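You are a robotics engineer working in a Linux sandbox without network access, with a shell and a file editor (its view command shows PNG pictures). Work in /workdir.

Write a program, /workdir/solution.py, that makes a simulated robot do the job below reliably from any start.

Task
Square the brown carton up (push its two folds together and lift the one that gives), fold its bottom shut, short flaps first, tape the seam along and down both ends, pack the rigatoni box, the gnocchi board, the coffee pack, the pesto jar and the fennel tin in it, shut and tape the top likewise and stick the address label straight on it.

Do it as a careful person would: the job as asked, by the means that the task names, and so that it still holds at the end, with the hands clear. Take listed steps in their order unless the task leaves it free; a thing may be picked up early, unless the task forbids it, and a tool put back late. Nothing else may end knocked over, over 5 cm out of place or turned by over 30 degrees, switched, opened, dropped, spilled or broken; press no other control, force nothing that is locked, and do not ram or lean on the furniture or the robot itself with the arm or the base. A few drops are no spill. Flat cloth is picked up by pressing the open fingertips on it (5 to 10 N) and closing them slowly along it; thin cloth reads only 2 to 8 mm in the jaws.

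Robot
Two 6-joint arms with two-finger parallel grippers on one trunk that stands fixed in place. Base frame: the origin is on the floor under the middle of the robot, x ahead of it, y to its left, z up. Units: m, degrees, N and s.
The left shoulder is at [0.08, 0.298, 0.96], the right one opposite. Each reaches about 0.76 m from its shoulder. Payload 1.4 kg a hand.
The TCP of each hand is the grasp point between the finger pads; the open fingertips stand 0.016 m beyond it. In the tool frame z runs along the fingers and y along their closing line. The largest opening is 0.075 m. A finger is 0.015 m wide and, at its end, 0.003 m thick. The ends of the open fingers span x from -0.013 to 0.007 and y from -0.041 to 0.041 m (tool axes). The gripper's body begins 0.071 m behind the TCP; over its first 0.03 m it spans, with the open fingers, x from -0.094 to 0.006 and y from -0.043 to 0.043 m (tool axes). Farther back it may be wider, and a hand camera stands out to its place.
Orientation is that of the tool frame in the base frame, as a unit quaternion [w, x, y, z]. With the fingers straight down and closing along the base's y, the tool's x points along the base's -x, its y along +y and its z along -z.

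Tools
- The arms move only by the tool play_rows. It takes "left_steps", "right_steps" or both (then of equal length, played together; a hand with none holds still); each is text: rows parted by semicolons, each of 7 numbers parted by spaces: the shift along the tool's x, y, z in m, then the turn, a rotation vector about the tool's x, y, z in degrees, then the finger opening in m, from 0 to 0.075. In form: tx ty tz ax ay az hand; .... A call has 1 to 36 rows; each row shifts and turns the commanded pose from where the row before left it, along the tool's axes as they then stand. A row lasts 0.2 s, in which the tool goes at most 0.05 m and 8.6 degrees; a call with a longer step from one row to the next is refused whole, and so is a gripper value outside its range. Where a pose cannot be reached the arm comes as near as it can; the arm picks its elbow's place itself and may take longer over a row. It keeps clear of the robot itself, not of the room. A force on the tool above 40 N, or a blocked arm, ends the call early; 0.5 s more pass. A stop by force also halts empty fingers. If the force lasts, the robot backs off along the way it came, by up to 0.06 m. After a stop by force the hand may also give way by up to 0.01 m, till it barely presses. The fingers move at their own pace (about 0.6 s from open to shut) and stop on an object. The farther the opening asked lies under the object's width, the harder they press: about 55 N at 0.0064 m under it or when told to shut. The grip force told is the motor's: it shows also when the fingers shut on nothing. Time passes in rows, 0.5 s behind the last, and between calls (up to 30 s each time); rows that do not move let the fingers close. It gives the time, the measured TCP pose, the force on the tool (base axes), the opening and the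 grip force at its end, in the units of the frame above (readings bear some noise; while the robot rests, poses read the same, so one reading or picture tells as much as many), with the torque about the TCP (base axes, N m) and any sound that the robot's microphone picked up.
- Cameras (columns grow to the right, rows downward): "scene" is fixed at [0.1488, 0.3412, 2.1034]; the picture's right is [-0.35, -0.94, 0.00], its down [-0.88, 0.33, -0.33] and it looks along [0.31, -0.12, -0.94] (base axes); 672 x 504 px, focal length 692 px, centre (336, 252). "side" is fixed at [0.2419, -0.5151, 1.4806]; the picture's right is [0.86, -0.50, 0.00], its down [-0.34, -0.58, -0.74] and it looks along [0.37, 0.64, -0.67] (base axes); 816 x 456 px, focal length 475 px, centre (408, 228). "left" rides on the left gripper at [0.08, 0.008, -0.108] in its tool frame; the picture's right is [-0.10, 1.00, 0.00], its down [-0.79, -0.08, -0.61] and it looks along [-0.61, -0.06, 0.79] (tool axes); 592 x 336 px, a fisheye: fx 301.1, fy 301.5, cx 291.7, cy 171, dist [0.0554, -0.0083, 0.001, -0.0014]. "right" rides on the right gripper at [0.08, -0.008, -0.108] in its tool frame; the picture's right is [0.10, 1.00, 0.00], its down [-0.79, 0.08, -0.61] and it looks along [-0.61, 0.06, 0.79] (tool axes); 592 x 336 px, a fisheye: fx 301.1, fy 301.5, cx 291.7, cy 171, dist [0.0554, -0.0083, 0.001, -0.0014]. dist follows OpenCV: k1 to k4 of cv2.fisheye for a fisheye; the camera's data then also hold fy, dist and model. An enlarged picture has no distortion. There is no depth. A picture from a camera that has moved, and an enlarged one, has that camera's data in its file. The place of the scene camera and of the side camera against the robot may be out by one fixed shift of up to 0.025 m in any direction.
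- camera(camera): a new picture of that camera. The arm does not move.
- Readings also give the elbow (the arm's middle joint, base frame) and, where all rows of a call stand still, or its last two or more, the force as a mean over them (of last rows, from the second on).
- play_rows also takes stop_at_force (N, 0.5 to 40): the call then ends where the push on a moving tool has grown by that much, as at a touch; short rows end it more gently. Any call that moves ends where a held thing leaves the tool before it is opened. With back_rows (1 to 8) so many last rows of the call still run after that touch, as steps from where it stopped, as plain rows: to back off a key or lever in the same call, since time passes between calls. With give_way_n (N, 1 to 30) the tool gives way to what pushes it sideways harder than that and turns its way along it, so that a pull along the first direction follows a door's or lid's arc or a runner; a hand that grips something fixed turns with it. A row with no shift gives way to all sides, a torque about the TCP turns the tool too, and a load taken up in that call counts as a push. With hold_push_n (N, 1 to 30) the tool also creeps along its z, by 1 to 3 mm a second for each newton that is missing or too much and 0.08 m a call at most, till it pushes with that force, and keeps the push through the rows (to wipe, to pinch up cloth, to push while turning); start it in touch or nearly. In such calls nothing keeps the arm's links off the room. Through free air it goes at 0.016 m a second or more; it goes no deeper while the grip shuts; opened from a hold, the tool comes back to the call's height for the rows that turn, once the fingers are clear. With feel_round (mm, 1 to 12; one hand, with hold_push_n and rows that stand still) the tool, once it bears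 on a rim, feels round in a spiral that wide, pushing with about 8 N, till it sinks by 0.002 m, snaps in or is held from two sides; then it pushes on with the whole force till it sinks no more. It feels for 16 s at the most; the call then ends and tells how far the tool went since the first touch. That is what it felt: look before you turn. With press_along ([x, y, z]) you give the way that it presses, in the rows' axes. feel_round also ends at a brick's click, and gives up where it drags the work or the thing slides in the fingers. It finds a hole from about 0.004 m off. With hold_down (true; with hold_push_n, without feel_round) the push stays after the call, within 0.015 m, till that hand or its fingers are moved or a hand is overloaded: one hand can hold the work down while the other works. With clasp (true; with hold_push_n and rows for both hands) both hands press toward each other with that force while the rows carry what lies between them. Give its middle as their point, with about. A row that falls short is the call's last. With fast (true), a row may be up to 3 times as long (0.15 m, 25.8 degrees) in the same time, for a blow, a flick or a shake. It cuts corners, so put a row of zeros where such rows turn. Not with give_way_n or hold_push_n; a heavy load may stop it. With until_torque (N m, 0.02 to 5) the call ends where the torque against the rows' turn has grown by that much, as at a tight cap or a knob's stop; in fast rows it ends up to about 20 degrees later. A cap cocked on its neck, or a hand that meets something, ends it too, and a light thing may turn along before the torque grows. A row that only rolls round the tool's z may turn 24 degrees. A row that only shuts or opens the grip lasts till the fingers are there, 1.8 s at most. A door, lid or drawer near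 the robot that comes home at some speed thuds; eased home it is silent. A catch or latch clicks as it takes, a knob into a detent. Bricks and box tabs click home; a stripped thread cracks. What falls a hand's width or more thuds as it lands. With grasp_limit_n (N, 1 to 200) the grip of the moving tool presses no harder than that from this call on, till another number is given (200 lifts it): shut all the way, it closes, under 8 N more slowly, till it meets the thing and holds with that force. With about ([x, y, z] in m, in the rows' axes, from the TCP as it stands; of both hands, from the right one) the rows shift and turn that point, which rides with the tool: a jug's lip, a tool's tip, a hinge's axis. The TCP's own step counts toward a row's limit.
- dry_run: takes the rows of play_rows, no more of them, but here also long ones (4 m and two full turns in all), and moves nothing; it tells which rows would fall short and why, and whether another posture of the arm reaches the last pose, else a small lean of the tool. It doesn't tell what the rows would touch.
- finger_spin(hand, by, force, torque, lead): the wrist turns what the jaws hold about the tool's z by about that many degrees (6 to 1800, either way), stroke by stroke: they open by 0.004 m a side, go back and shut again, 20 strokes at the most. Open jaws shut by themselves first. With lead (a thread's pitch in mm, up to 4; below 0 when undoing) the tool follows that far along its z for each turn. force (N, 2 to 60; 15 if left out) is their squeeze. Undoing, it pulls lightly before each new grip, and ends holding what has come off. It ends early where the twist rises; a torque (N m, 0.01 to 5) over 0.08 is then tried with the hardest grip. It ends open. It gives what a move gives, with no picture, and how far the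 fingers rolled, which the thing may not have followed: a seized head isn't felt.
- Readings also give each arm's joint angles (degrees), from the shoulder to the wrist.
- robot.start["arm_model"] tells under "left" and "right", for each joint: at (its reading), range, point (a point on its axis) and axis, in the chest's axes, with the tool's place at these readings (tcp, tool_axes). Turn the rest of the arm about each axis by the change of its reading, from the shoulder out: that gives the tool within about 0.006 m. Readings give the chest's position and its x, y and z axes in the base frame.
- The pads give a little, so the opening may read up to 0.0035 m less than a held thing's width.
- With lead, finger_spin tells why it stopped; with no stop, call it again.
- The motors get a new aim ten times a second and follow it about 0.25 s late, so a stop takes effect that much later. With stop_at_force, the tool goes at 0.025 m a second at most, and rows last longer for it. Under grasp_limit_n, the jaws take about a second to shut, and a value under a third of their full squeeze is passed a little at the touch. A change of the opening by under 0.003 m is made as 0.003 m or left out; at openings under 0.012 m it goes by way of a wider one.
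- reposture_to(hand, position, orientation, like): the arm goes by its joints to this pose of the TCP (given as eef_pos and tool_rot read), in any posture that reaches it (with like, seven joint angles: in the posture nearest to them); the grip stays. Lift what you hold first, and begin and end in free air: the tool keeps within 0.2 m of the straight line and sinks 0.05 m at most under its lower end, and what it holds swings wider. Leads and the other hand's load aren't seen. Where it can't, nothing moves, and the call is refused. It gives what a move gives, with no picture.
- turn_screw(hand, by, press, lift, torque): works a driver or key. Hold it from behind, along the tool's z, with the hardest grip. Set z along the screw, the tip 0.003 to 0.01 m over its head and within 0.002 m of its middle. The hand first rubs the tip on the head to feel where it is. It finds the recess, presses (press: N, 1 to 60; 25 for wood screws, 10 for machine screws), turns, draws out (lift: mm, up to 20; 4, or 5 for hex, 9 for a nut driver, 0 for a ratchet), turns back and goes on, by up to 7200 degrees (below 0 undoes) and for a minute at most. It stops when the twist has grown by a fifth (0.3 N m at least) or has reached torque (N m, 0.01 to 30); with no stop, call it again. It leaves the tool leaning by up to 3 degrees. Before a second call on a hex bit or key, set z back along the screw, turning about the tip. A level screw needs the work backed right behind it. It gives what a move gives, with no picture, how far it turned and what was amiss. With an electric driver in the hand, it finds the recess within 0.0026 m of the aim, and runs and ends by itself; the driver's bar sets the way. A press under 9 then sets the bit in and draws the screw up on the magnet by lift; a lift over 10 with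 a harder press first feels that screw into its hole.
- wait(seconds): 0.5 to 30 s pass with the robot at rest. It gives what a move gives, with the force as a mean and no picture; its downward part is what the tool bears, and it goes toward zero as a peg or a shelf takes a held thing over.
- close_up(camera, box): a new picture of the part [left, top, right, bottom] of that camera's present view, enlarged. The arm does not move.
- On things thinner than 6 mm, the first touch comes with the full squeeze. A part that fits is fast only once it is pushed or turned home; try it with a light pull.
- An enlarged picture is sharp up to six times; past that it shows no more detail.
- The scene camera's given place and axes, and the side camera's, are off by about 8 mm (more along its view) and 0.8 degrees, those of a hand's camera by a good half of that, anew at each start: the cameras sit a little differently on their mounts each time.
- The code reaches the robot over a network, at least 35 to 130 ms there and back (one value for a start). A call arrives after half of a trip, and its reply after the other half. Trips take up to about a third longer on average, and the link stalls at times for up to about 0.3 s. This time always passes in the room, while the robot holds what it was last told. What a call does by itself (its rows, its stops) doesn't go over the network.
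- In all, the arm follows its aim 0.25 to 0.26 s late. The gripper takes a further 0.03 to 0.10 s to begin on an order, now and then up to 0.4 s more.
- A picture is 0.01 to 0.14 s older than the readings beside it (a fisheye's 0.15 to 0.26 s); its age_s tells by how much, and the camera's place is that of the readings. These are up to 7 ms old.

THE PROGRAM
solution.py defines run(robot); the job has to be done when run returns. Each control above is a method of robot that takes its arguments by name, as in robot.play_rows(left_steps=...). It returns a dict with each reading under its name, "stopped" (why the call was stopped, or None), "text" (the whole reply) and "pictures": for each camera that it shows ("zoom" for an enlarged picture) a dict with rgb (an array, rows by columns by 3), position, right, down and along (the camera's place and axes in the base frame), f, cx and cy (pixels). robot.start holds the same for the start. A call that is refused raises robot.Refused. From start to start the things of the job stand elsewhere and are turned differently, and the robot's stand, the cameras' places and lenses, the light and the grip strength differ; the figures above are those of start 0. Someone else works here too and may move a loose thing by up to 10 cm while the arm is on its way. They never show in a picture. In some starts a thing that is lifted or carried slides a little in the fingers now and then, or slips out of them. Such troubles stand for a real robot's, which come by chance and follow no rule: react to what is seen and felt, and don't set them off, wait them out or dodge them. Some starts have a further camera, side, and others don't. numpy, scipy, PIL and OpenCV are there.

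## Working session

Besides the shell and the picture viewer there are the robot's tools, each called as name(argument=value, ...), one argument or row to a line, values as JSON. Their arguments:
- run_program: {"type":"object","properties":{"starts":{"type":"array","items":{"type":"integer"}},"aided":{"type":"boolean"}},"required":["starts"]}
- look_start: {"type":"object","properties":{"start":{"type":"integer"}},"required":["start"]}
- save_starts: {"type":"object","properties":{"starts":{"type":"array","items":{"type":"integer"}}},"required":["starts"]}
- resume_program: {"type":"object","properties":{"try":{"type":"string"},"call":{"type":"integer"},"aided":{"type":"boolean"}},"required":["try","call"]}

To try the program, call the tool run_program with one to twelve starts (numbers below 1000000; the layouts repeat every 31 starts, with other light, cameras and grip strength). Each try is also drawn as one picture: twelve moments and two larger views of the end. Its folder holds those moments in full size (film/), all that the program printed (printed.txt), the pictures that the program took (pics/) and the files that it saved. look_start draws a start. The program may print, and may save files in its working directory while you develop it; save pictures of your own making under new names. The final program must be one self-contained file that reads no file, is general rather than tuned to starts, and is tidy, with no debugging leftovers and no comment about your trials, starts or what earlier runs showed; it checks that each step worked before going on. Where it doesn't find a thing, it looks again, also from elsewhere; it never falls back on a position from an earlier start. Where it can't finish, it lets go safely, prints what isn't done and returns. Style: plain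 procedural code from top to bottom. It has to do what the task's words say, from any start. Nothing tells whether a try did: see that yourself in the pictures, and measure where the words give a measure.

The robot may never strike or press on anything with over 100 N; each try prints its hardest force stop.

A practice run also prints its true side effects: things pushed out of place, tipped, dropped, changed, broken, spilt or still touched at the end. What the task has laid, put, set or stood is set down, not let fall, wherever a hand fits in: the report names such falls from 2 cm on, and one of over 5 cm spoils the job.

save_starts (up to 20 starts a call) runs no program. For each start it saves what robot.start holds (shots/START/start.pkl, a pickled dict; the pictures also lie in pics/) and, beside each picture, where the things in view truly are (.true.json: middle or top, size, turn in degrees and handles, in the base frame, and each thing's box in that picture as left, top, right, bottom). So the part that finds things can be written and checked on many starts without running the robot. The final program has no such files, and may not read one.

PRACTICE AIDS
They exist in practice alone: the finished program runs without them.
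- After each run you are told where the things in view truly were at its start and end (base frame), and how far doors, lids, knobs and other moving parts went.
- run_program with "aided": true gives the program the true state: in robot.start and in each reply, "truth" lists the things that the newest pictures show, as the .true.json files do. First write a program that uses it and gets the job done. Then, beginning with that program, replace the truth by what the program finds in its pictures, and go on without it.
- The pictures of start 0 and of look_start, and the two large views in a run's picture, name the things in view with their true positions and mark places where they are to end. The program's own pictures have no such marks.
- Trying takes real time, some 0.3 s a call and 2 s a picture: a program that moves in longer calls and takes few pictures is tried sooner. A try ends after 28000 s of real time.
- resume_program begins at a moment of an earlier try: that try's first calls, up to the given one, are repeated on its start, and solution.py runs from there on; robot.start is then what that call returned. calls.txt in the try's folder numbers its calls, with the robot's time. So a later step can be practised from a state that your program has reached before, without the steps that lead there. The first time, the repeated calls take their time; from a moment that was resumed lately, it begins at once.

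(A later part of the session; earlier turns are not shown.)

```bash
cd /workdir && cat plan.py && cat dev.py
```

```text
CAMERA = vec(0.08, 0, -0.108)
REST = vec(8, -55, 130, 75, 90, 0)
ROLLER, HUB, HANDLE, GUN_MASS = 0.012, vec(-0.099, 0.06, 0), vec(-0.193, 0.036, -0.003), vec(-0.113, 0.045, 0)


def block(middle, yaw, length, breadth, top, bottom=TABLE):
    return vec(middle[0], middle[1], (top + bottom) / 2), rz(yaw), vec(length, breadth, top - bottom) / 2


STAND = block((0, 0), 0, 0.316, 0.86, 0.893, 0.82)


def loose_blocks(without=None):
    """The goods on the table, the label's feeder and the tape gun."""
    blocks = [block(at.p, at.yaw, S.shapes[name].size[0], S.shapes[name].size[-1], at.p[2])
              for name, at in S.goods.items() if name != without]
    if S.label:
        blocks.append(block(S.label.p + 0.026 * rz(S.label.yaw) @ X, S.label.yaw, 0.15, 0.14, 0.82))
    if S.gun:
        G = rz(S.gun.yaw)
        blocks += [block(S.gun.p, S.gun.yaw, 0.11, 0.11, 0.8), block(S.gun.p + G @ vec(-0.04, -0.035, 0), S.gun.yaw, 0.32, 0.06, 0.8)]
    return blocks


def room_blocks():
    """The table, the robot's stand, and all that lies to the left of the goods or behind them."""
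    return [block((0.5, 0), 0, 3, 3, TABLE, 0), STAND,
            block((0.5, S.bounds[1] + 0.5), 0, 3, 1, 2), block((S.bounds[0] + 0.5, 0.5), 0, 1, 1.2, 1.0)]


def carton_block(box):
    return block(box.c, heading(box.F), 2 * HALF_WIDE + 0.01, 2 * HALF_LONG + 0.01, box.c[2] + FLAP * cos(min(box.upper)))


def gaps(points, blocks):
    """How far each point is from the nearest block."""
    middle, F, half = (np.array(part) for part in zip(*blocks))
    d = np.abs(np.einsum("...mj,mjk->...mk", points[..., None, :] - middle, F)) - half
    return (np.linalg.norm(np.maximum(d, 0), axis=-1) + np.minimum(d.max(-1), 0)).min(-1)


def to_spare(hand, way):
    """How many degrees the joints have left at a waypoint; below 0, it is out of reach."""
    errors = S.errors[hand]
    q, spare = solve_arm(hand, way.p - errors[6:9], way.R)
    return min(spare + 3, (q - errors[:6] - LIMITS[:, 0]).min(), (LIMITS[:, 1] - q + errors[:6]).min(), q[2] - 24 + min(spare, 0))


def strain(pairs, blocks=()):
    """How many degrees the joints lack for these waypoints of the hands, plus the millimetres that they lack in room."""
    total = 0.0
    for hand, way in (item for pair in pairs for item in pair.items()):
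        points, radii = arm_balls(hand, way)
        elbow_bound = ramp(points[-1, 0], [-0.05, 0.15], [0.38, S.bounds[1]])
        lacks = [0.028 - (gaps(points, [STAND]) - radii).min(), points[-1, 1] + radii[-1] - elbow_bound]
        if blocks:
            lacks.append(0.012 - (gaps(points, blocks) - radii).min())
        total += max(0, 3 - to_spare(hand, way)) + 1000 * np.maximum(0, lacks).sum()
    return total


def cheapest(options, extra):
    """Of pairs of a cost and a choice, the one that costs least when the extra cost of its choice is added."""
    best = (np.inf, None)
    for cost, choice in sorted(options, key=lambda option: option[0]):
        if cost < best[0]:
            best = min(best, (cost + extra(choice), choice), key=lambda option: option[0])
    return best


def arm_balls(hand, way):
    """The arm from its elbow on, as middles and radii."""
    q = solve_arm(hand, way.p, way.R)[0]
    shoulder, elbow, pitch, wrist, _, _ = arm_points(hand, q)
    half = (0.075 if way.grip is None else way.grip) / 2
    fingers = [(x, s * y, z, r) for s in (1, -1) for x, y, z, r in
               ((0.003, half + 0.001, 0.012, 0.003), (-0.009, half + 0.001, 0.012, 0.003), (-0.004, half + 0.006, -0.015, 0.007),
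                (-0.03, half + 0.006, -0.015, 0.007), (-0.012, half + 0.022, -0.058, 0.009), (-0.07, half + 0.022, -0.058, 0.009),
                (-0.005, 0.035, -0.083, 0.012), (-0.083, 0.035, -0.083, 0.012))]
    own = np.array(fingers + [(-0.044, 0, -0.125, 0.032), (-0.044, 0, -0.166, 0.035), (*CAMERA, 0.022)])
    motor = wrist + 0.065 * unit(np.cross(np.cross(Z, pitch - shoulder), pitch - wrist))
    points = np.vstack([way.p + own[:, :3] @ way.R.T, motor, np.linspace(pitch, elbow, 5)])
    return points, np.r_[own[:, 3], 0.03, [0.042] * 5]


def leeway(hand, way, blocks):
    """The room between the arm and the blocks."""
    points, radii = arm_balls(hand, way)
    return (gaps(points, blocks) - radii).min()


def get_to(goals, rest=0):
    """Like travel, with a second try after backing off."""
    if not tried(travel, goals, rest):
        travel(goals, rest)


def look_at(hand, target, distance, azimuths, blocks=()):
    """Takes a picture of the target with the hand's camera, from as steeply above as the arm allows."""
    blocks, now = [*blocks, *room_blocks(), *loose_blocks()], solve_arm(hand, *S.cmd[hand][:2])[0]

    def view(azimuth, tilt):
        R = tool(azimuth, tilt - 20)
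        way = Way(target - distance * tool(azimuth, tilt) @ Z - R @ CAMERA, R, 0.075)
        swing = np.abs(solve_arm(hand, way.p, R)[0] - now).max()
        return tilt + 0.1 * swing + 9999 * max(0, 0.025 - leeway(hand, way, blocks)) + 50 * strain([{hand: way}]), way

    get_to({hand: min((view(a, t) for a in azimuths for t in range(0, 61, 10)), key=lambda v: v[0])[1]}, rest=1)
    return snap(hand)


def free_spot(ideal, work, yaws=(0,), extra=lambda box: 0):
    """The carton as near to the ideal as it stands well on the table, is clear of other things, and lets the hands work."""
    shifts, options = np.arange(-0.18, 0.181, 0.01), []
    moves = np.stack(np.meshgrid(shifts, shifts, [0.0]), -1).reshape(-1, 3)
    for yaw in yaws:
        box = moved(ideal, (0, 0, yaw))
        rim = np.array([on(box, a * HALF_WIDE, b * HALF_LONG, up) for a in (-1, -0.5, 0, 0.5, 1) for b in np.linspace(-1, 1, 7)
                        for up in (-WALL, -0.04, 0.02, FLAP)]) * vec(1, 1, 0) + (TABLE + 0.01) * Z
        gap = np.array([gaps(moves + point, loose_blocks()) for point in np.unique(rim.round(3), axis=0)]).min(0)
        short = np.maximum(S.edge + 0.09 - middle_of(box)[0], 0.19 - rim[:, 0].min()) - moves[:, 0]
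        costs = np.linalg.norm(moves, axis=1) + 0.002 * abs(yaw) + 10 * np.maximum(0, 0.02 - gap) + 20 * np.maximum(0, short)
        options += [(costs[k], moved(box, moves[k])) for k in np.argsort(costs)[:250]]
    return cheapest(options, lambda box: 0.008 * (strain(work(box), loose_blocks()) + extra(box)))[1]


def watch(box):
    """Puts both hands up beside the carton, with their cameras on it."""
    middle = middle_of(box)
    get_to({h: tip(vec(min(middle[0] - 0.07, 0.36), middle[1] + 0.21 * s, middle[2] + 0.17), tool(-65 * s, 28), 0.075)
            for h, s in SIDE.items()}, rest=1)


def carton_pictures(box):
    return [snap("scene", middle_of(box), 0.25), snap("left"), snap("right")]


def go_to_rest():
    rest = {h: Way(*arm_points(h, REST)[4:], 0.075) for h in SIDE}
    away = {h: way for h, way in rest.items() if np.linalg.norm(way.p - S.cmd[h].p) > 0.001 or h in S.adrift}
    if away:
        get_to(away)


def best_fit(pics, guesses, reach, turns=(0,)):
    """The best fit that begins at one of the guesses or, while none is good, within the reach of them."""
    steps = np.arange(-reach, reach + 0.01, 0.06)
    shifts = [(x, y, a) for a in turns for x in steps for y in steps] + [(0, 0, 20), (0, 0, -20)]
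    fits = []
    for shift in sorted(shifts, key=lambda shift: np.linalg.norm(shift * vec(1, 1, 0.004))):
        fits += [fit_carton(pics, moved(box, shift)) for box in guesses]
        if max(fit.support for fit in fits) > 0.6:
            break
    return max(fits, key=lambda fit: fit.support)


def locate(*guesses):
    """Looks where the carton is and how it stands. If it isn't near a guess, looks for it with the arms out of the way."""
    for _ in range(2):
        watch(guesses[0])
        fit = best_fit(carton_pictures(guesses[0]), guesses, 0.06)
        if fit.support > 0.42:
            S.around = [carton_block(fit.box)]
            return fit
        go_to_rest()
        guesses = [best_fit([snap("scene", middle_of(guesses[0]), 0.4)], guesses, 0.18, (0, 30, -30)).box]
    raise Unfinished("the carton is not to be seen as it should stand")

import time, pickle, base64, zlib, traceback
from PIL import Image
np.set_printoptions(precision=3, suppress=True, linewidth=200)
NC=[0]; TRUTH={}; WARNED={}; PEEK=[()]; NP=[0]; PICS0={}
def log(*a):
    with open('log.txt','a') as f: print(*a,file=f)
def print(*a,file=None,_p=print):
    if file is None: log('PRINT',NC[0],*a); _p(*a)
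    else: _p(*a,file=file)
def force(hand): return vec(*S.last.get(hand+'_mean force', S.last[hand+'_ft_force']))
_call=call
def call(tool,**args):
    t=time.time()
    r=_call(tool,**args); NC[0]+=1
    with open('trace.txt','a') as f:
        s='%d %s t=%s real=%.1f '%(NC[0],tool,S.last['time_s'],time.time()-t)+str({k:v for k,v in args.items() if not k.endswith('_steps')})
        for h in SIDE:
            if h+'_steps' in args:
                p,R=pose(h); s+='\n    %s cmd %s err %s rot %s ff %s F %s w %.4f q %s'%(h[0],contact(h,S.cmd[h]).round(3),((contact(h)-contact(h,S.cmd[h]))*1000).round(0),turn_of(R@S.cmd[h][1].T).round(0),S.cmd[h].push.round(0),force(h).round(0),width(h),S.last[h+'_joint angles'])
        extra=[l for l in r['text'].split('\n') if l and not l.startswith(('left_','right_','chest','time_s','right joints allow','left joints allow','stops so far','head pan'))]
        if tool not in('camera','close_up') and (extra or r['stopped']):
            s+='\n    !! %s %s'%(r['stopped'],extra)
            if r['stopped'] or any(not e.startswith('heard: rip') for e in extra): log('!!',NC[0],(r['stopped'] or ' | '.join(extra))[:110])
        print(s,file=f)
    if 'truth' in r: TRUTH.update({t['name']:dict(t,call=NC[0]) for t in r['truth']})
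    return r
def plain(v):
    if isinstance(v,tuple) and type(v).__name__=='Good': return ('GD',[(d,k) for d in('GOODS','TOPPLED') for k,x in globals()[d].items() if x is v][0])
    if isinstance(v,tuple) and hasattr(v,'_fields'): return ('NT',type(v).__name__,tuple(v))
    if isinstance(v,dict): return {k:(np.zeros(x.shape[:2]+(0,),np.uint8) if k in('rgb','red') else plain(x)) for k,x in v.items()}
    return v
def unplain(v):
    if isinstance(v,tuple) and len(v)==2 and isinstance(v[0],str) and v[0]=='GD': return globals()[v[1][0]][v[1][1]]
    if isinstance(v,tuple) and len(v)==3 and isinstance(v[0],str) and v[0]=='NT': return globals()[v[1]](*v[2])
    if isinstance(v,dict): return {k:unplain(x) for k,x in v.items()}
    return v
def snapshot():
    if not PICS0: PICS0.update(plain(S.robot.start['pictures']))
    return NC[0],{k:plain(v) for k,v in S.__dict__.items() if k not in('robot','last')},PICS0,TRUTH
_play=play
def play(*a,**k):
    try: _play(*a,**k)
    except Stopped:
        peek('STOP',1); raise
    with open('states.pkl','ab') as f: pickle.dump(snapshot(),f)
def save(pic,name):
    Image.fromarray(np.ascontiguousarray(pic['rgb'])).save(name+'.png')
    pickle.dump({k:v for k,v in pic.items() if k!='rgb'},open(name+'.pkl','wb'))
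def shot(name,cam,P=None,half=0.2):
    snapshot(); cam=cam if cam in PICS0 else 'scene'; full=PICS0[cam]
    if P is None or cam in SIDE: p=call('camera',camera=cam)['pictures'][cam]
    else:
        H,W=full['rgb'].shape[:2]; u,v=np.clip(project(full,P),20,(W-20,H-20)); r=half*full['f']/np.linalg.norm(P-full['position'])
        p=call('close_up',camera=cam,box=[int(max(0,u-r)),int(max(0,v-r*H/W)),int(min(W,u+r)),int(min(H,v+r*H/W))])['pictures']['zoom']
    save(p,name); return p
def mark(name):
    pickle.dump(snapshot(),open('mark_%s.pkl'%name,'wb')); log('<%s %d %.0fs>'%(name,NC[0],S.last['time_s']))
def restore(robot):
    n,d,p,t=pickle.loads(zlib.decompress(base64.b64decode(RESUME[min(RESUME,key=lambda t:abs(t-robot.start.get('time_s',0)))])))
    NC[0]=n; S.snapped=False; S.shapes=dict(GOODS); S.gun_taken=False; S.carried=None; S.__dict__.update(unplain(d)); PICS0.update(p); TRUTH.update(t); S.robot=robot
    S.last=robot.start; S.gun_home=getattr(S,'gun_home',S.gun)
    if 'left_eef_pos' not in S.last: call('wait',seconds=0.5)
def truly(name):
    t=TRUTH.get(name); return t and t['call']>NC[0]-3 and Find(gauge(t['centre']),t['yaw']+bearing(S.gauge[0]@X),t['tilt'])
def versus(name,at,odd=0):
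    t=truly(name)
    if odd and at.score>1.42 and (not t or np.linalg.norm((at.p-t.p)[:2])<0.008): return ''
    return '%s %.2f'%(name[:3],at.score)+(' e%s %.0f'%(((at.p-t.p)[:2]*1000).round(0),wrap(2*(at.yaw-t.yaw))/2) if t else '')
def inspect(box,tag):
    shot(tag+'_l','left'); shot(tag+'_r','right'); shot(tag+'_s','scene',box.c,0.18)
def angles():
    return ' '.join('%s=%.0f'%(''.join(w[0] for w in n.split()[2:]),t['now']) for n,t in sorted(TRUTH.items()) if 'now' in t and t['call']>NC[0]-4 and (abs(t['now'])>1.5) and not n.endswith(('left wall','back wall')))
_eased=eased
def eased(hand,p,R,spare=3.0):
    p1,R1=_eased(hand,p,R,spare); d=np.linalg.norm(turn_of(R1@R.T)); e=np.linalg.norm(p1+R1@S.point[hand]-p-R@S.point[hand])*1000
    if d+e>8 and d+e>WARNED.get((hand,NC[0]),(0,))[0]: WARNED[hand,NC[0]]=(d+e,'%s %s %s %.0fdeg %.0fmm'%([f.name for f in traceback.extract_stack() if f.name not in('play','command','eased','travel','swing_path','guide','<genexpr>','<dictcomp>')][-1],p.round(2),solve_arm(hand,p,R)[0].round(0),d,e))
    return p1,R1
def peek(n,always=0,c=None,half=0.36):
    NP[0]+=1
    if always or PEEK[0] is None or n in PEEK[0]:
        shot('p%03d_%s'%(NC[0],n),'side',getattr(S,'focus',vec(0.42,-0.07,0.86)) if c is None else c,half); log('%d:%s'%(NC[0],n),*([angles()] if always else []))
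def gauge(p):
    G,a,b=S.gauge; return b+G@(vec(*p)-a)
_study_carton=study_carton
def study_carton():
    snapshot(); TRUTH.update({t['name']:dict(t,call=0) for t in S.robot.start.get('truth',[])})
    box=_study_carton(); S.gauge=(np.eye(3),ZERO,ZERO)
    if 'brown carton' in TRUTH:
        c=TRUTH['brown carton']; F=rz(c['yaw']+90); S.gauge=(rz(heading(box.F))@F.T,vec(*c['centre'][:2],0)-0.085*F@Y,middle_of(box)*vec(1,1,0))
    log('cal',(S.gauge[2]-S.gauge[1])*1000,'%.1f'%bearing(S.gauge[0]@X),[S.errors[h][:6].round(1) for h in SIDE]); return box
_carton_pictures=carton_pictures; KEPT=[None]
def carton_pictures(box):
    KEPT[0]=_carton_pictures(box); return KEPT[0]
def packed(pic): return dict({k:v for k,v in pic.items() if k not in('raw','red')},rgb=cv2.imencode('.png',np.clip(np.where(pic['rgb']>0,np.maximum(pic['rgb'],2),0),0,255).astype(np.uint8))[1])
_locate=locate
def locate(*guesses):
    box=guesses[0]; s=''; tm=None; r=None
    try: r=_locate(*guesses)
    finally: pickle.dump(([packed(p) for p in KEPT[0]],[tuple(b) for b in guesses],dict(TRUTH),S.gauge,NC[0]),open('loc_%03d.pkl'%NC[0],'wb'))
    m=middle_of(r.box); S.focus=m; k=[all(np.all(a==b) for a,b in zip(g[2:],r.box[2:])) and is_lying(g)==is_lying(r.box) for g in guesses].index(True)
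    s='%.0f,%.0f/%.0f'%(*m[:2]*100,heading(r.box.F))+(' g%d'%k if k else '')+' s%.2f'%r.support
    if np.linalg.norm((r.box.c-box.c)[:2])>0.012: s+=' off %s'%((r.box.c-box.c)[:2]*1000).round(0)
    if abs(r.shape[0]-90)>6: s+=' a%.0f'%r.shape[0]
    if 0<r.box.upper[1]<90: s+=' %s'%r.shape[1:3].round(0)
    new={k:t for k,t in TRUTH.items() if t['call']>NC[0]-4}
    for p,q in (('brown carton','brown carton back wall'),('brown carton left wall','brown carton right wall')):
        if p in new and q in new: tm=gauge((vec(*new[p]['centre'])+new[q]['centre'])/2)
    if tm is not None and np.linalg.norm((m-tm)[:2])>0.004: s+=' ERR %s'%((m-tm)*1000).round(0)
    a=[w for w in angles().split() if not any(lo<=float(w.split('=')[1])<=hi for lo,hi in ((-4,4),(50,55),(85,93)))]
    log('L%d'%NC[0],s,*a); return r
EASY=dict(unclasp=26,clasp=26,take_good=27,stow=27)
def report():
    W={}
    for k,v in WARNED.items(): W[k[0],v[1].split()[0]]=max(W.get((k[0],v[1].split()[0]),(0,)),(v[0],k[1],v[1]))
    for k,v in W.items():
        if k[1]!='watch' and v[0]>EASY.get(k[1],14): log('EASED',k[0],*v[1:])
    WARNED.clear()
whole=run
def run(robot):
    try: main(robot)
    except (Stopped,Unfinished) as e: log('FAIL',type(e).__name__,str(e)[:60],[f.name for f in traceback.extract_tb(e.__traceback__)][2:5])
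    except Exception: log(traceback.format_exc()[-700:])
    report(); log('END',NC[0],S.last['time_s'])
```

```bash
cd /workdir && sed -n 1,420p job.py
```

```text
OTHER = {"left": "right", "right": "left"}
INNER_FINGER = TIP + 0.039 * Y


def need(result, what):
    if not result:
        raise Unfinished(what)
    return result


def doubt(place, name):
    """Breaks a move off for a new look, unless such a look has just shown the thing at this same place."""
    if np.linalg.norm(place - S.doubted) > 0.005:
        S.doubted = place
        raise Stopped("the %s is not where it was seen" % name)


def both(pairs):
    return {h: [pair[h] for pair in pairs] for h in SIDE}


def put_back(hand):
    """Sets what the hand holds down where it was taken."""
    source, here = S.sources[hand], Way(*pose(hand), 0)
    if np.linalg.norm((source.p - here.p)[:2]) > 0.03:
        high = max(here.p[2] + 0.08, 1.0 if hand == "right" else 0.85)
        play({hand: [raised(here, high - here.p[2])]}, step=0.015)
        play({hand: swing_path(hand, raised(source, high - source.p[2]))}, step=0.02, swing=5)
    play({hand: [raised(source, 0.02)]}, step=0.02)
    play({hand: [source]}, step=0.008, rest=1)


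def back_off():
    """Puts back what the hands hold, opens them and draws them back and up."""
    call("wait", seconds=1)
    for hand in SIDE:
        with suppress(Stopped):
            if hand in S.sources and width(hand) > 0.015:
                put_back(hand)
        unload(hand)
        way = Way(*pose(hand), max(S.cmd[hand].grip, min(0.075, width(hand) + 0.015)))
        with suppress(Stopped):
            if np.linalg.norm(way.p - arm_points(hand, REST)[4]) > 0.1:
                play({hand: [S.cmd[hand]._replace(grip=way.grip)]}, rest=2)
                paths = [[drawn_back(way, 0.6 * by), raised(drawn_back(way, by), max(0.02, 0.96 - way.p[2]))] for by in (0.07, 0.03, 0)]
                play({hand: min(paths, key=lambda path: strain([{hand: path[-1]}]) // 8)}, step=0.015)


def unload(hand):
    S.point[hand], S.load[hand] = TIP, (0.0, ZERO)
    S.sources.pop(hand, None)


def tried(action, *args):
    """Runs an action; if a move of it is stopped, the hands back off."""
    try:
        action(*args)
        return True
    except Stopped as why:
        print("Stopped:", why)
        back_off()
        return False


def study_postures(hand, box, count=10):
    """Varied postures of one arm from which its camera sees most of the flat carton's outline."""
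    random, s, middle = np.random.default_rng(4), SIDE[hand], middle_of(box)
    corners = middle + footprint((0.28, 0.41), heading(box.F))
    rim = np.array([np.linspace(a, b, 10) for a, b in zip(corners, np.roll(corners, 1, 0))])
    lens, (p0, R0), postures = S.robot.start["pictures"][hand], S.first[hand], []
    for _ in range(20000):
        p = middle + vec(random.uniform(-0.15, 0.1), s * random.uniform(-0.05, 0.28), random.uniform(0.15, 0.3))
        R = (rz(bearing(p - vec(0.06, 0.3 * s, 0))) @ ry(-random.uniform(-15, 45)) @ rx(random.uniform(-45, 45))
             @ DOWN @ rz(random.uniform(-100, 100)))
        q, spare = solve_arm(hand, p, R)
        eye = p + R @ CAMERA
        if spare < 6 or not 0.26 < p[0] < 0.56 or eye[2] < 0.93 or eye[0] < 0.2 or max(p[1], eye[1]) > 0.34:
            continue
        u, v = (project(shifted(lens, eye, R @ R0.T), rim) - (lens["cx"], 0)).T
        seen = (np.abs(u) < 285) & (v > 5) & ((v < 140) | (v < 280) & ((np.abs(u) > v - 60) | (np.abs(u) < 60)))
        if (seen.sum(0) >= 3).sum() >= 3 and seen.sum() >= 22:
            postures.append(q)
        if len(postures) == count:
            break
    order = [REST]
    while postures:
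        order.append(postures.pop(np.argmin([np.abs(q - order[-1]).max() for q in postures])))
    return order[1:]


def study_carton():
    """Finds the flat carton and learns from many views of it how far the arms and cameras are from their readings."""
    play({h: joint_path(h, REST) for h in SIDE}, step=0.04, rest=1)
    for _ in range(3):
        S.overview = snap("scene")
        box = find_flat_carton(S.overview)
        if not box:
            continue
        pics, high = [snap("scene", middle_of(box))], vec(0, -10, -15, 0, 0, 0)
        for hand in SIDE:
            postures = need(study_postures(hand, box), "the flat carton is out of the hands' sight")
            play({hand: joint_path(hand, (REST + postures[0]) / 2 + high)}, step=0.045, swing=8)
            for q in postures:
                play({hand: joint_path(hand, q)}, step=0.045, swing=8, rest=2)
                pics.append(snap(hand))
            play({hand: joint_path(hand, (REST + q) / 2 + high, REST)}, step=0.045, swing=8)
        box, support = calibrate(pics, box)
        S.cmd = {h: Way(*true_pose(h, *S.sent[h], S.errors[h]), 0.075) for h in SIDE}
        again = fit_carton([snap("scene", middle_of(box))], box)
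        if min(support.values()) > 0.45 and again.support > 0.4 and np.linalg.norm(again.box.c - box.c) < 0.004:
            return box
    raise Unfinished("the flat carton was not found")


def hub_of(handle):
    return handle._replace(p=handle.p + rz(handle.yaw) @ vec(0.128, 0.024, 0))


def find_gun(close):
    """Finds the tape gun's hub and yaw; with close, or where the scene camera doesn't show it, by the right hand's camera."""
    near = S.gun or Find(vec(S.edge + 0.25, -0.45, TABLE + 0.05), 10, 0)
    pic = snap("scene")
    for shift in ((0, 0), (0, 0), (-0.03, -0.08), (-0.03, 0.08), (0.08, 0), (-0.08, 0), None):
        hub = find_hub(pic, near.p, 0.2)
        handle = find_handle(pic, hub.p)
        log('gun %.2f %.2f' % (hub.score, handle.score))
        if hub.score > 0.8:
            near = Find(hub.p, handle.yaw if handle.score > 1.1 else near.yaw, 0)
        if hub.score > 0.9 and handle.score > 1.1 and not close:
            return hub_of(handle)
        if shift:
            target = near.p + rz(near.yaw) @ vec(-0.07, -0.012, 0) + vec(shift[0], shift[1] - 0.02, 0)
            pic, close = look_at("right", target, 0.32, (-80, 100), S.around), False
    raise Unfinished("the tape gun was not found")


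def on_table(P):
    """Where goods may lie: within the left arm's reach."""
    return np.hypot(P[..., 0] - 0.06, P[..., 1] - 0.3) < 0.77


def widen_bounds():
    """Where goods lie there is table, so the wall and whatever stands behind them are farther off."""
    for name, at in S.goods.items():
        S.bounds = np.maximum(S.bounds, (at.p + footprint(S.shapes[name].size, at.yaw)).max(0)[:2] + 0.035)


def survey(box):
    """Notes where the table ends and where the other things lie."""
    pic = snap("scene")
    S.edge = min(near_table_edge(pic), middle_of(box)[0] - 0.09)
    flat = [block(middle_of(box), heading(box.F), 0.28, 0.41, 1.0)]
    for name, shape in GOODS.items():
        found = find_good(pic, shape, (0.48, 0.15), (0.29, 0.4), allowed=lambda P: on_table(P) & (gaps(P, flat) > 0.015))
        if found.score > 1.0:
            S.goods[name] = found
    found = find_label(pic, (0.65, -0.3), (0.22, 0.22), LABEL_LEVEL)
    S.label = found if found.score > 1.2 else None
    S.bounds[0] = max(S.bounds[0], S.edge + 0.46)
    widen_bounds()
    S.gun = S.gun_home = find_gun(False)
    S.roller = -GUN_GRASP.T @ HANDLE


def at_left_fold(base, angle, newtons, off=0.0, up=0.0):
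    """The shut left fingers on the table against the lower fold. The base is the middle of the wall that lies there."""
    down = min(newtons, ramp(angle, [10, 30, 45], [10, 2, 0]))
    return tip(on(base, 0, 0.127 + off, up + ramp(angle, [35, 60], [0.001, 0.006])),
               base.F @ rx(-ramp(angle, [65, 95], [17, 32])) @ DOWN, 0, base.F @ vec(0, -newtons, -down))


def toward_left_fold(base, angle):
    return base.F @ unit(vec(0, 0.24 + 0.17 * cos(angle), -0.17 * sin(angle)))


def at_right_fold(base, gap, angle, newtons, lift=0.005, off=0.0, down=0.0):
    """One right fingertip in the crease of the fold that rises. While that lies flat, the other one reaches the table."""
    R = base.F @ ry(-min(12, angle / 5)) @ rx(25) @ DOWN
    fold = on(base, 0, -0.121 - 0.173 * cos(angle) - off, (gap + 0.006) * sin(25) + 0.173 * (sin(angle) - sin(2)) + lift)
    return tip(fold - (gap / 2 + 0.003) * R @ Y, R, gap, newtons * toward_left_fold(base, angle) - down * Z)


def round_right_fold(base, angle, newtons=0.0, down=0.0, off=0.0, back=0.0):
    """The open right fingers with the risen fold between their tips. Past square, the left one rests on top."""
    R, depth = base.F @ ry(-10) @ rx(30) @ DOWN, ramp(angle, [85, 97], [0.022, 0.032])
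    finger = on(base, 0, -0.125 - 0.17 * cos(angle) + depth * cos(max(angle, 60)) / sin(max(angle, 60)) - off, 0.008 + 0.17 * sin(angle) - depth)
    return tip(finger + R @ vec(0, 0.0325, -back), R, 0.065, newtons * toward_left_fold(base, angle) - down * Z)


def base_of(box):
    F = rz(heading(box.F))
    return Box(middle_of(box) * vec(1, 1, 0) + TABLE * Z + 0.085 * cos(box.angle) * F @ Y, F)


def lying_on(base, angles):
    return [lying(on(base, 0, -0.085 * cos(angle), 0), heading(base.F), angle) for angle in angles]


def at_folds(box, along, off=0.0, up=0.0, newtons=0.0):
    """Both hands with shut fingers on the table, against the folds of the flat carton."""
    F, middle = rz(heading(box.F)), vec(*middle_of(box)[:2], TABLE + 0.004 + up)
    return {h: tip(middle + F @ vec(along, s * (0.209 + off), 0), F @ ry(-25) @ DOWN, 0, newtons * F @ vec(0, -s, -0.5))
            for h, s in SIDE.items()}


def slide_flat(box, shift, along):
    goal = moved(box, shift)
    travel(at_folds(box, along, 0.01, 0.12))
    play(both([at_folds(box, along, 0.01, 0.005)]), step=0.02)
    play(both([at_folds(box, along, 0.008), at_folds(box, along, 0, 0, 4)]), step=0.006, rest=1)
    play(both([at_folds(moved(box, t * shift), along, 0, 0, 4) for t in np.linspace(0.2, 1, 5)]), step=0.012, swing=4, rest=1)
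    peek('slid')
    play(both([at_folds(goal, along, 0.005, up) for up in (0, 0.12)]), step=0.02)


def cramped(box):
    """What hinders the hands at the folds of the flat carton, and what room it lacks among the other things and on the table."""
    base, corners, blocks = base_of(box), middle_of(box) + footprint((0.28, 0.41), heading(box.F)), loose_blocks()
    hands = {"left": at_left_fold(base, 2, 0, 0.004), "right": at_right_fold(base, 0.0145, 2, 0, 0, 0.008)}
    lacks = [0.002 - gaps(np.linspace(corners, np.roll(corners, 1, 0), 12), blocks).min(), S.edge + 0.09 - middle_of(box)[0],
             0.19 - corners[:, 0].min(), *(-leeway(hand, way, blocks) for hand, way in hands.items())]
    return strain([hands], blocks) + 2500 * np.maximum(0, lacks).sum()


def make_room(box, bother):
    """Slides the flat carton to where both hands get at its folds better, if that is worth the bother."""
    def extra(shift):
        return cramped(moved(box, shift)) + strain([at_folds(at, along, 0.01) for at in (box, moved(box, shift))], loose_blocks())

    along = min((0, -0.05, 0.05, -0.1, 0.1), key=lambda along: strain([at_folds(box, along, 0.01)], loose_blocks()) // 2)
    shifts = [vec(x, y, -part * heading(box.F)) for x in np.arange(-0.1, 0.05, 0.02) for y in np.arange(-0.08, 0.09, 0.02)
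              for part in (0, 0.5, 1)]
    cost, shift = cheapest([(bother + 200 * np.linalg.norm(shift * vec(1, 1, 0.002)), shift) for shift in shifts], extra)
    log('room %.0f %.0f' % (cramped(box), cost), shift, along)
    if cramped(box) < cost:
        return box
    tried(slide_flat, box, shift, along)
    return locate(moved(box, shift), box).box


def break_creases(base, gap):
    """Pushes the two folds together and lifts the right one, till the walls have their first bend."""
    def move(lefts, rights, **options):
        play({"left": [at_left_fold(base, *at) for at in lefts], "right": [at_right_fold(base, gap, *at) for at in rights]}, **options)

    travel({"left": at_left_fold(base, 2, 0, 0.004, 0.1), "right": at_right_fold(base, gap, 2, 0, 0.1, 0.008)})
    move([(2, 0, 0.004, 0.004)], [(2, 0, 0.004, 0.008)], step=0.02, rest=1)
    play({"left": [at_left_fold(base, 2, 0, 0.002)._replace(push=-8 * Z)], "right": [at_right_fold(base, gap, 2, 0, 0, 0.006, 8)]}, step=0.008)
    move([(2, push) for push in (8, 14, 14, 20, 28)], [(2, 8, 0, 0, 8), (2, 14, 0, 0, 6), (2, 14, 0), (2, 20, 0.008), (4, 28, 0.008)], step=0.008, rest=1)
    arc = ((8, 28), (12, 24), (20, 19), (35, 15), (50, 11), (62, 9), (75, 8))
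    move([(min(angle, 35), ramp(angle, [8, 20], [1, 0.8]) * push) for angle, push in arc], arc, step=0.012, rest=4)
    peek('eighty')
    if np.linalg.norm(contact("right") - contact("right", S.cmd["right"])) < 0.03:
        move([(35, 5), (35, 3), (35, 1), (30, 0, 0.008, 0.01)], [(60, 5), (45, 3), (30, 1), (20, 0, 0.005, 0.012)], step=0.02)
    else:
        move([(35, 10)] * 3 + [(30, 0, 0.008, 0.01)], [(35, 10), (15, 10), (2, 10), (2, 0, 0.005, 0.012)], step=0.02)
    play({h: [raised(S.cmd[h], 0.13)] for h in SIDE})


def roomy_base(base, start):
    """Where the carton should slide to while its walls are swung, so that both arms have room."""
    def cost(slid):
        backing = at_left_fold(slid, 95, 0)
        return (strain([{"left": backing, "right": round_right_fold(slid, 138)}])
                + 500 * max(0, 0.04 - leeway("left", backing, loose_blocks())) + 40 * abs(slid.c[1] + 0.04))

    return min((base._replace(c=on(base, 0, -by, 0)) for by in np.arange(0, 0.01 + 0.15 * max(0, cos(start)), 0.01)), key=cost)


def swing_walls(base, start, end):
    """Swings the walls well past square, so that they spring back to about square, while the base slides to the end."""
    travel({"left": at_left_fold(base, start, 0, 0.03, 0.15), "right": raised(round_right_fold(base, start, 0, 0, 0.018, 0.05), 0.06, 0.065)})
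    play({"left": [at_left_fold(base, start, 0, 0.012, 0.02), at_left_fold(base, start, 0, 0.004)],
          "right": [round_right_fold(base, start, 0, 0, 0.018, back) for back in (0.05, 0)]}, step=0.02)
    peek('cage')
    arc = [(base._replace(c=base.c + ramp(t, [0.3, 0.8], [0, 1]) * (end.c - base.c)), ramp(t, [0, 1], [start, 92]), ramp(t, [0, 0.7], [2, 8]))
           for t in np.linspace(0, 1, 11)]
    play({"left": [at_left_fold(*at) for at in arc], "right": [round_right_fold(*at) for at in arc]}, step=0.012, rest=1)
    peek('ninety')
    base = end
    play({"left": [at_left_fold(base, 100, 4)], "right": [round_right_fold(base, 100, 6, 7)]}, step=0.008, rest=1)
    peek('hundred')
    last = S.cmd["left"]
    play({"left": [Way(drawn_back(last, by).p + 0.5 * by * base.F @ Y, last.R) for by in (0.01, 0.06, 0.15)],
          "right": [round_right_fold(base, angle, 3, 11) for angle in (102, 106, 112)]}, step=0.015)
    play({"right": [round_right_fold(base, angle, 1, ramp(angle, [112, 135], [12, 8])) for angle in (118, 126, 132, 139)]}, step=0.012, rest=1)
    peek('over')
    call("wait", seconds=5)
    play({"right": [round_right_fold(base, angle, 0, ramp(angle, [95, 130], [0, 5])) for angle in range(130, 79, -10)]
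          + [round_right_fold(base, 80, 0, 0, 0.015, back) for back in (0, 0.07)]}, step=0.02)


def square_up(box):
    gaps_to_try = iter((0.0145, 0.0125, 0.017, 0.0145))
    for tries in range(7):
        if box.angle < 10:
            box = make_room(box, 5 if tries else 22)
        base = base_of(box)
        if box.angle < 10:
            tried(break_creases, base, need(next(gaps_to_try, 0), "the folds do not give"))
            fit = locate(*lying_on(base, (20, 2, 35)))
        else:
            end = roomy_base(base, box.angle)
            tried(swing_walls, base, box.angle, end)
            fit = locate(*lying_on(end, (88, 65, 45)), box)
        box = lying(middle_of(fit.box), heading(fit.box.F), max(2.0, fit.shape[0]))
        if 72 < box.angle < 108:
            return lying(middle_of(box), heading(box.F))
    raise Unfinished("the walls do not stay square")


def clasping(middle, yaw, pitches, half, newtons=0.0):
    """Both hands, with shut fingers against the short walls. The pitch is one for both, or one for each."""
    F = rz(yaw)
    return {h: tip(middle + F @ vec(0, s * half, 0), F @ ry(-pitch) @ rx(-s * 30) @ DOWN, 0, -s * newtons * F @ Y)
            for (h, s), pitch in zip(SIDE.items(), np.broadcast_to(pitches, 2))}


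def easy_pitches(places, half, liked=35):
    """The pitch for each hand that suits it best at all these places, which are a middle and a yaw each."""
    return [cheapest([(0.05 * abs(pitch - liked), pitch) for pitch in range(10, 61, 10)],
                     lambda pitch: strain([{h: clasping(p, yaw, pitch, half)[h]} for p, yaw in places], loose_blocks()))[1] for h in SIDE]


def over_clasp(point, yaw):
    return clasping(point + 0.1 * Z, yaw, easy_pitches([(point + 0.1 * Z, yaw)], 0.17), 0.17)


def clasp(point, yaw, pitches, newtons):
    travel(over_clasp(point, yaw))
    play(both([clasping(point, yaw, pitches, 0.145)]))
    play(both([clasping(point, yaw, pitches, 0.124), clasping(point, yaw, pitches, 0.124, newtons)]), step=0.007, rest=2)


def unclasp(point, yaw, pitches):
    play(both([clasping(point, yaw, pitches, 0.124), clasping(point, yaw, pitches, 0.15)]), step=0.012)
    play(both([over_clasp(point, yaw)]))


def shift_carton(box, goal):
    """Takes the carton between both hands to another place and turns it. Once it is packed, it slides there."""
    a, b = (middle_of(at) + 0.015 * Z for at in (box, goal))
    yaws, (newtons, lift) = (heading(box.F), heading(goal.F)), (11, 0) if S.packed else (7, 0.015)
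    pitches = easy_pitches(list(zip((a, b), yaws)), 0.14)
    clasp(a, yaws[0], pitches, newtons)
    play(both([clasping(a + t * (b - a) + lift * Z, ramp(t, [0, 1], yaws), pitches, 0.124, newtons) for t in np.linspace(0, 1, 8)]),
         step=0.012, swing=5)
    play(both([clasping(b - 0.002 * Z, yaws[1], pitches, 0.124, newtons)]), step=0.006, rest=1)
    peek('shifted')
    unclasp(b, yaws[1], pitches)


def holding(box):
    place = middle_of(box) + 0.015 * Z, heading(box.F)
    return [clasping(*place, easy_pitches([place], 0.14), 0.14)]


def bring_carton(box, goal):
    """Shifts the carton till it is seen at the goal."""
    for _ in range(3):
        if np.linalg.norm(box.c - goal.c) < 0.02 and abs(heading(box.F) - heading(goal.F)) < 5:
            break
        box = locate(*[goal] if tried(shift_carton, box, goal) else [box, goal]).box
    return box


Hold = namedtuple("Hold", "across up pitches")
OPEN_HOLD = Hold(0, 0.03 - WALL / 2, (62, 55, 30, -5, -5))
RIM_HOLD, WALL_HOLD = Hold(0, -0.01, (45, 40, 20, 0, 17)), Hold(-0.055, -0.066, (45, 40, 20, 0, 17))


def tipping(box, hold):
    return [clasping(on(box, hold.across, 0, hold.up), heading(box.F), hold.pitches[0], 0.14)]


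def tip_over(box, goal, hold):
    """Lifts the carton by its short walls at the hold, so that it swings a quarter forward, and sets it down."""
    a, b = (on(at, hold.across, 0, hold.up) for at in (box, goal))
    yaws, last = (heading(box.F), heading(goal.F)), hold.pitches[-1]
    clasp(a, yaws[0], hold.pitches[0], 7)
    peek('clasp')
    high = max(a[2], b[2]) + 0.058
    path = zip((0, 0.6, 1, 1), (min(high, a[2] + 0.06), high, high - 0.012, high - 0.023), hold.pitches[1:])
    play(both([clasping(vec(*(a + t * (b - a))[:2], z), ramp(t, [0, 1], yaws), pitch, 0.124, 7) for t, z, pitch in path]),
         step=0.015, swing=5, rest=2)
    peek('hang')
    play(both([clasping(b, yaws[1], last, 0.124, 7)]), step=0.008, rest=2)
    unclasp(b, yaws[1], last)


def lying_spot(lower, hold):
    return free_spot(lying((0.44, -0.07), 0, lower=lower), lambda at: tipping(at, hold))


def tipping_spot():
    return free_spot(standing((0.45, -0.08), 0, SHUT), lambda at: tipping(at, WALL_HOLD) + holding(at))


def stand_up(box, goal, hold):
    """Stands the lying carton on its far end and gives what is seen of it then."""
    if strain(tipping(box, hold), loose_blocks()) > 4:
        box = bring_carton(box, lying_spot(box.lower, hold))
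    tried(tip_over, box, goal, hold)
    sheared = [goal._replace(angle=angle) for angle in (68, 112) if box.lower == OPEN]
    return locate(goal, lying(on(goal, 0.03, 0, 0), heading(goal.F), lower=box.lower), box, *sheared)


def stand_on_flaps(box):
    """Stands the squared carton on its top flaps, with its bottom up. If it has sheared, the hands square it again."""
    goal = free_spot(standing((0.42, -0.04), 0), folding, (0, -10, 10))
    for _ in range(3):
        _, box, (angle, *_) = stand_up(box, goal, OPEN_HOLD)
        box = box._replace(angle=90)
        if not is_lying(box):
            if abs(angle - 90) > 12:
                tried(shift_carton, box, goal)
                box = locate(goal, box).box
            return box
```

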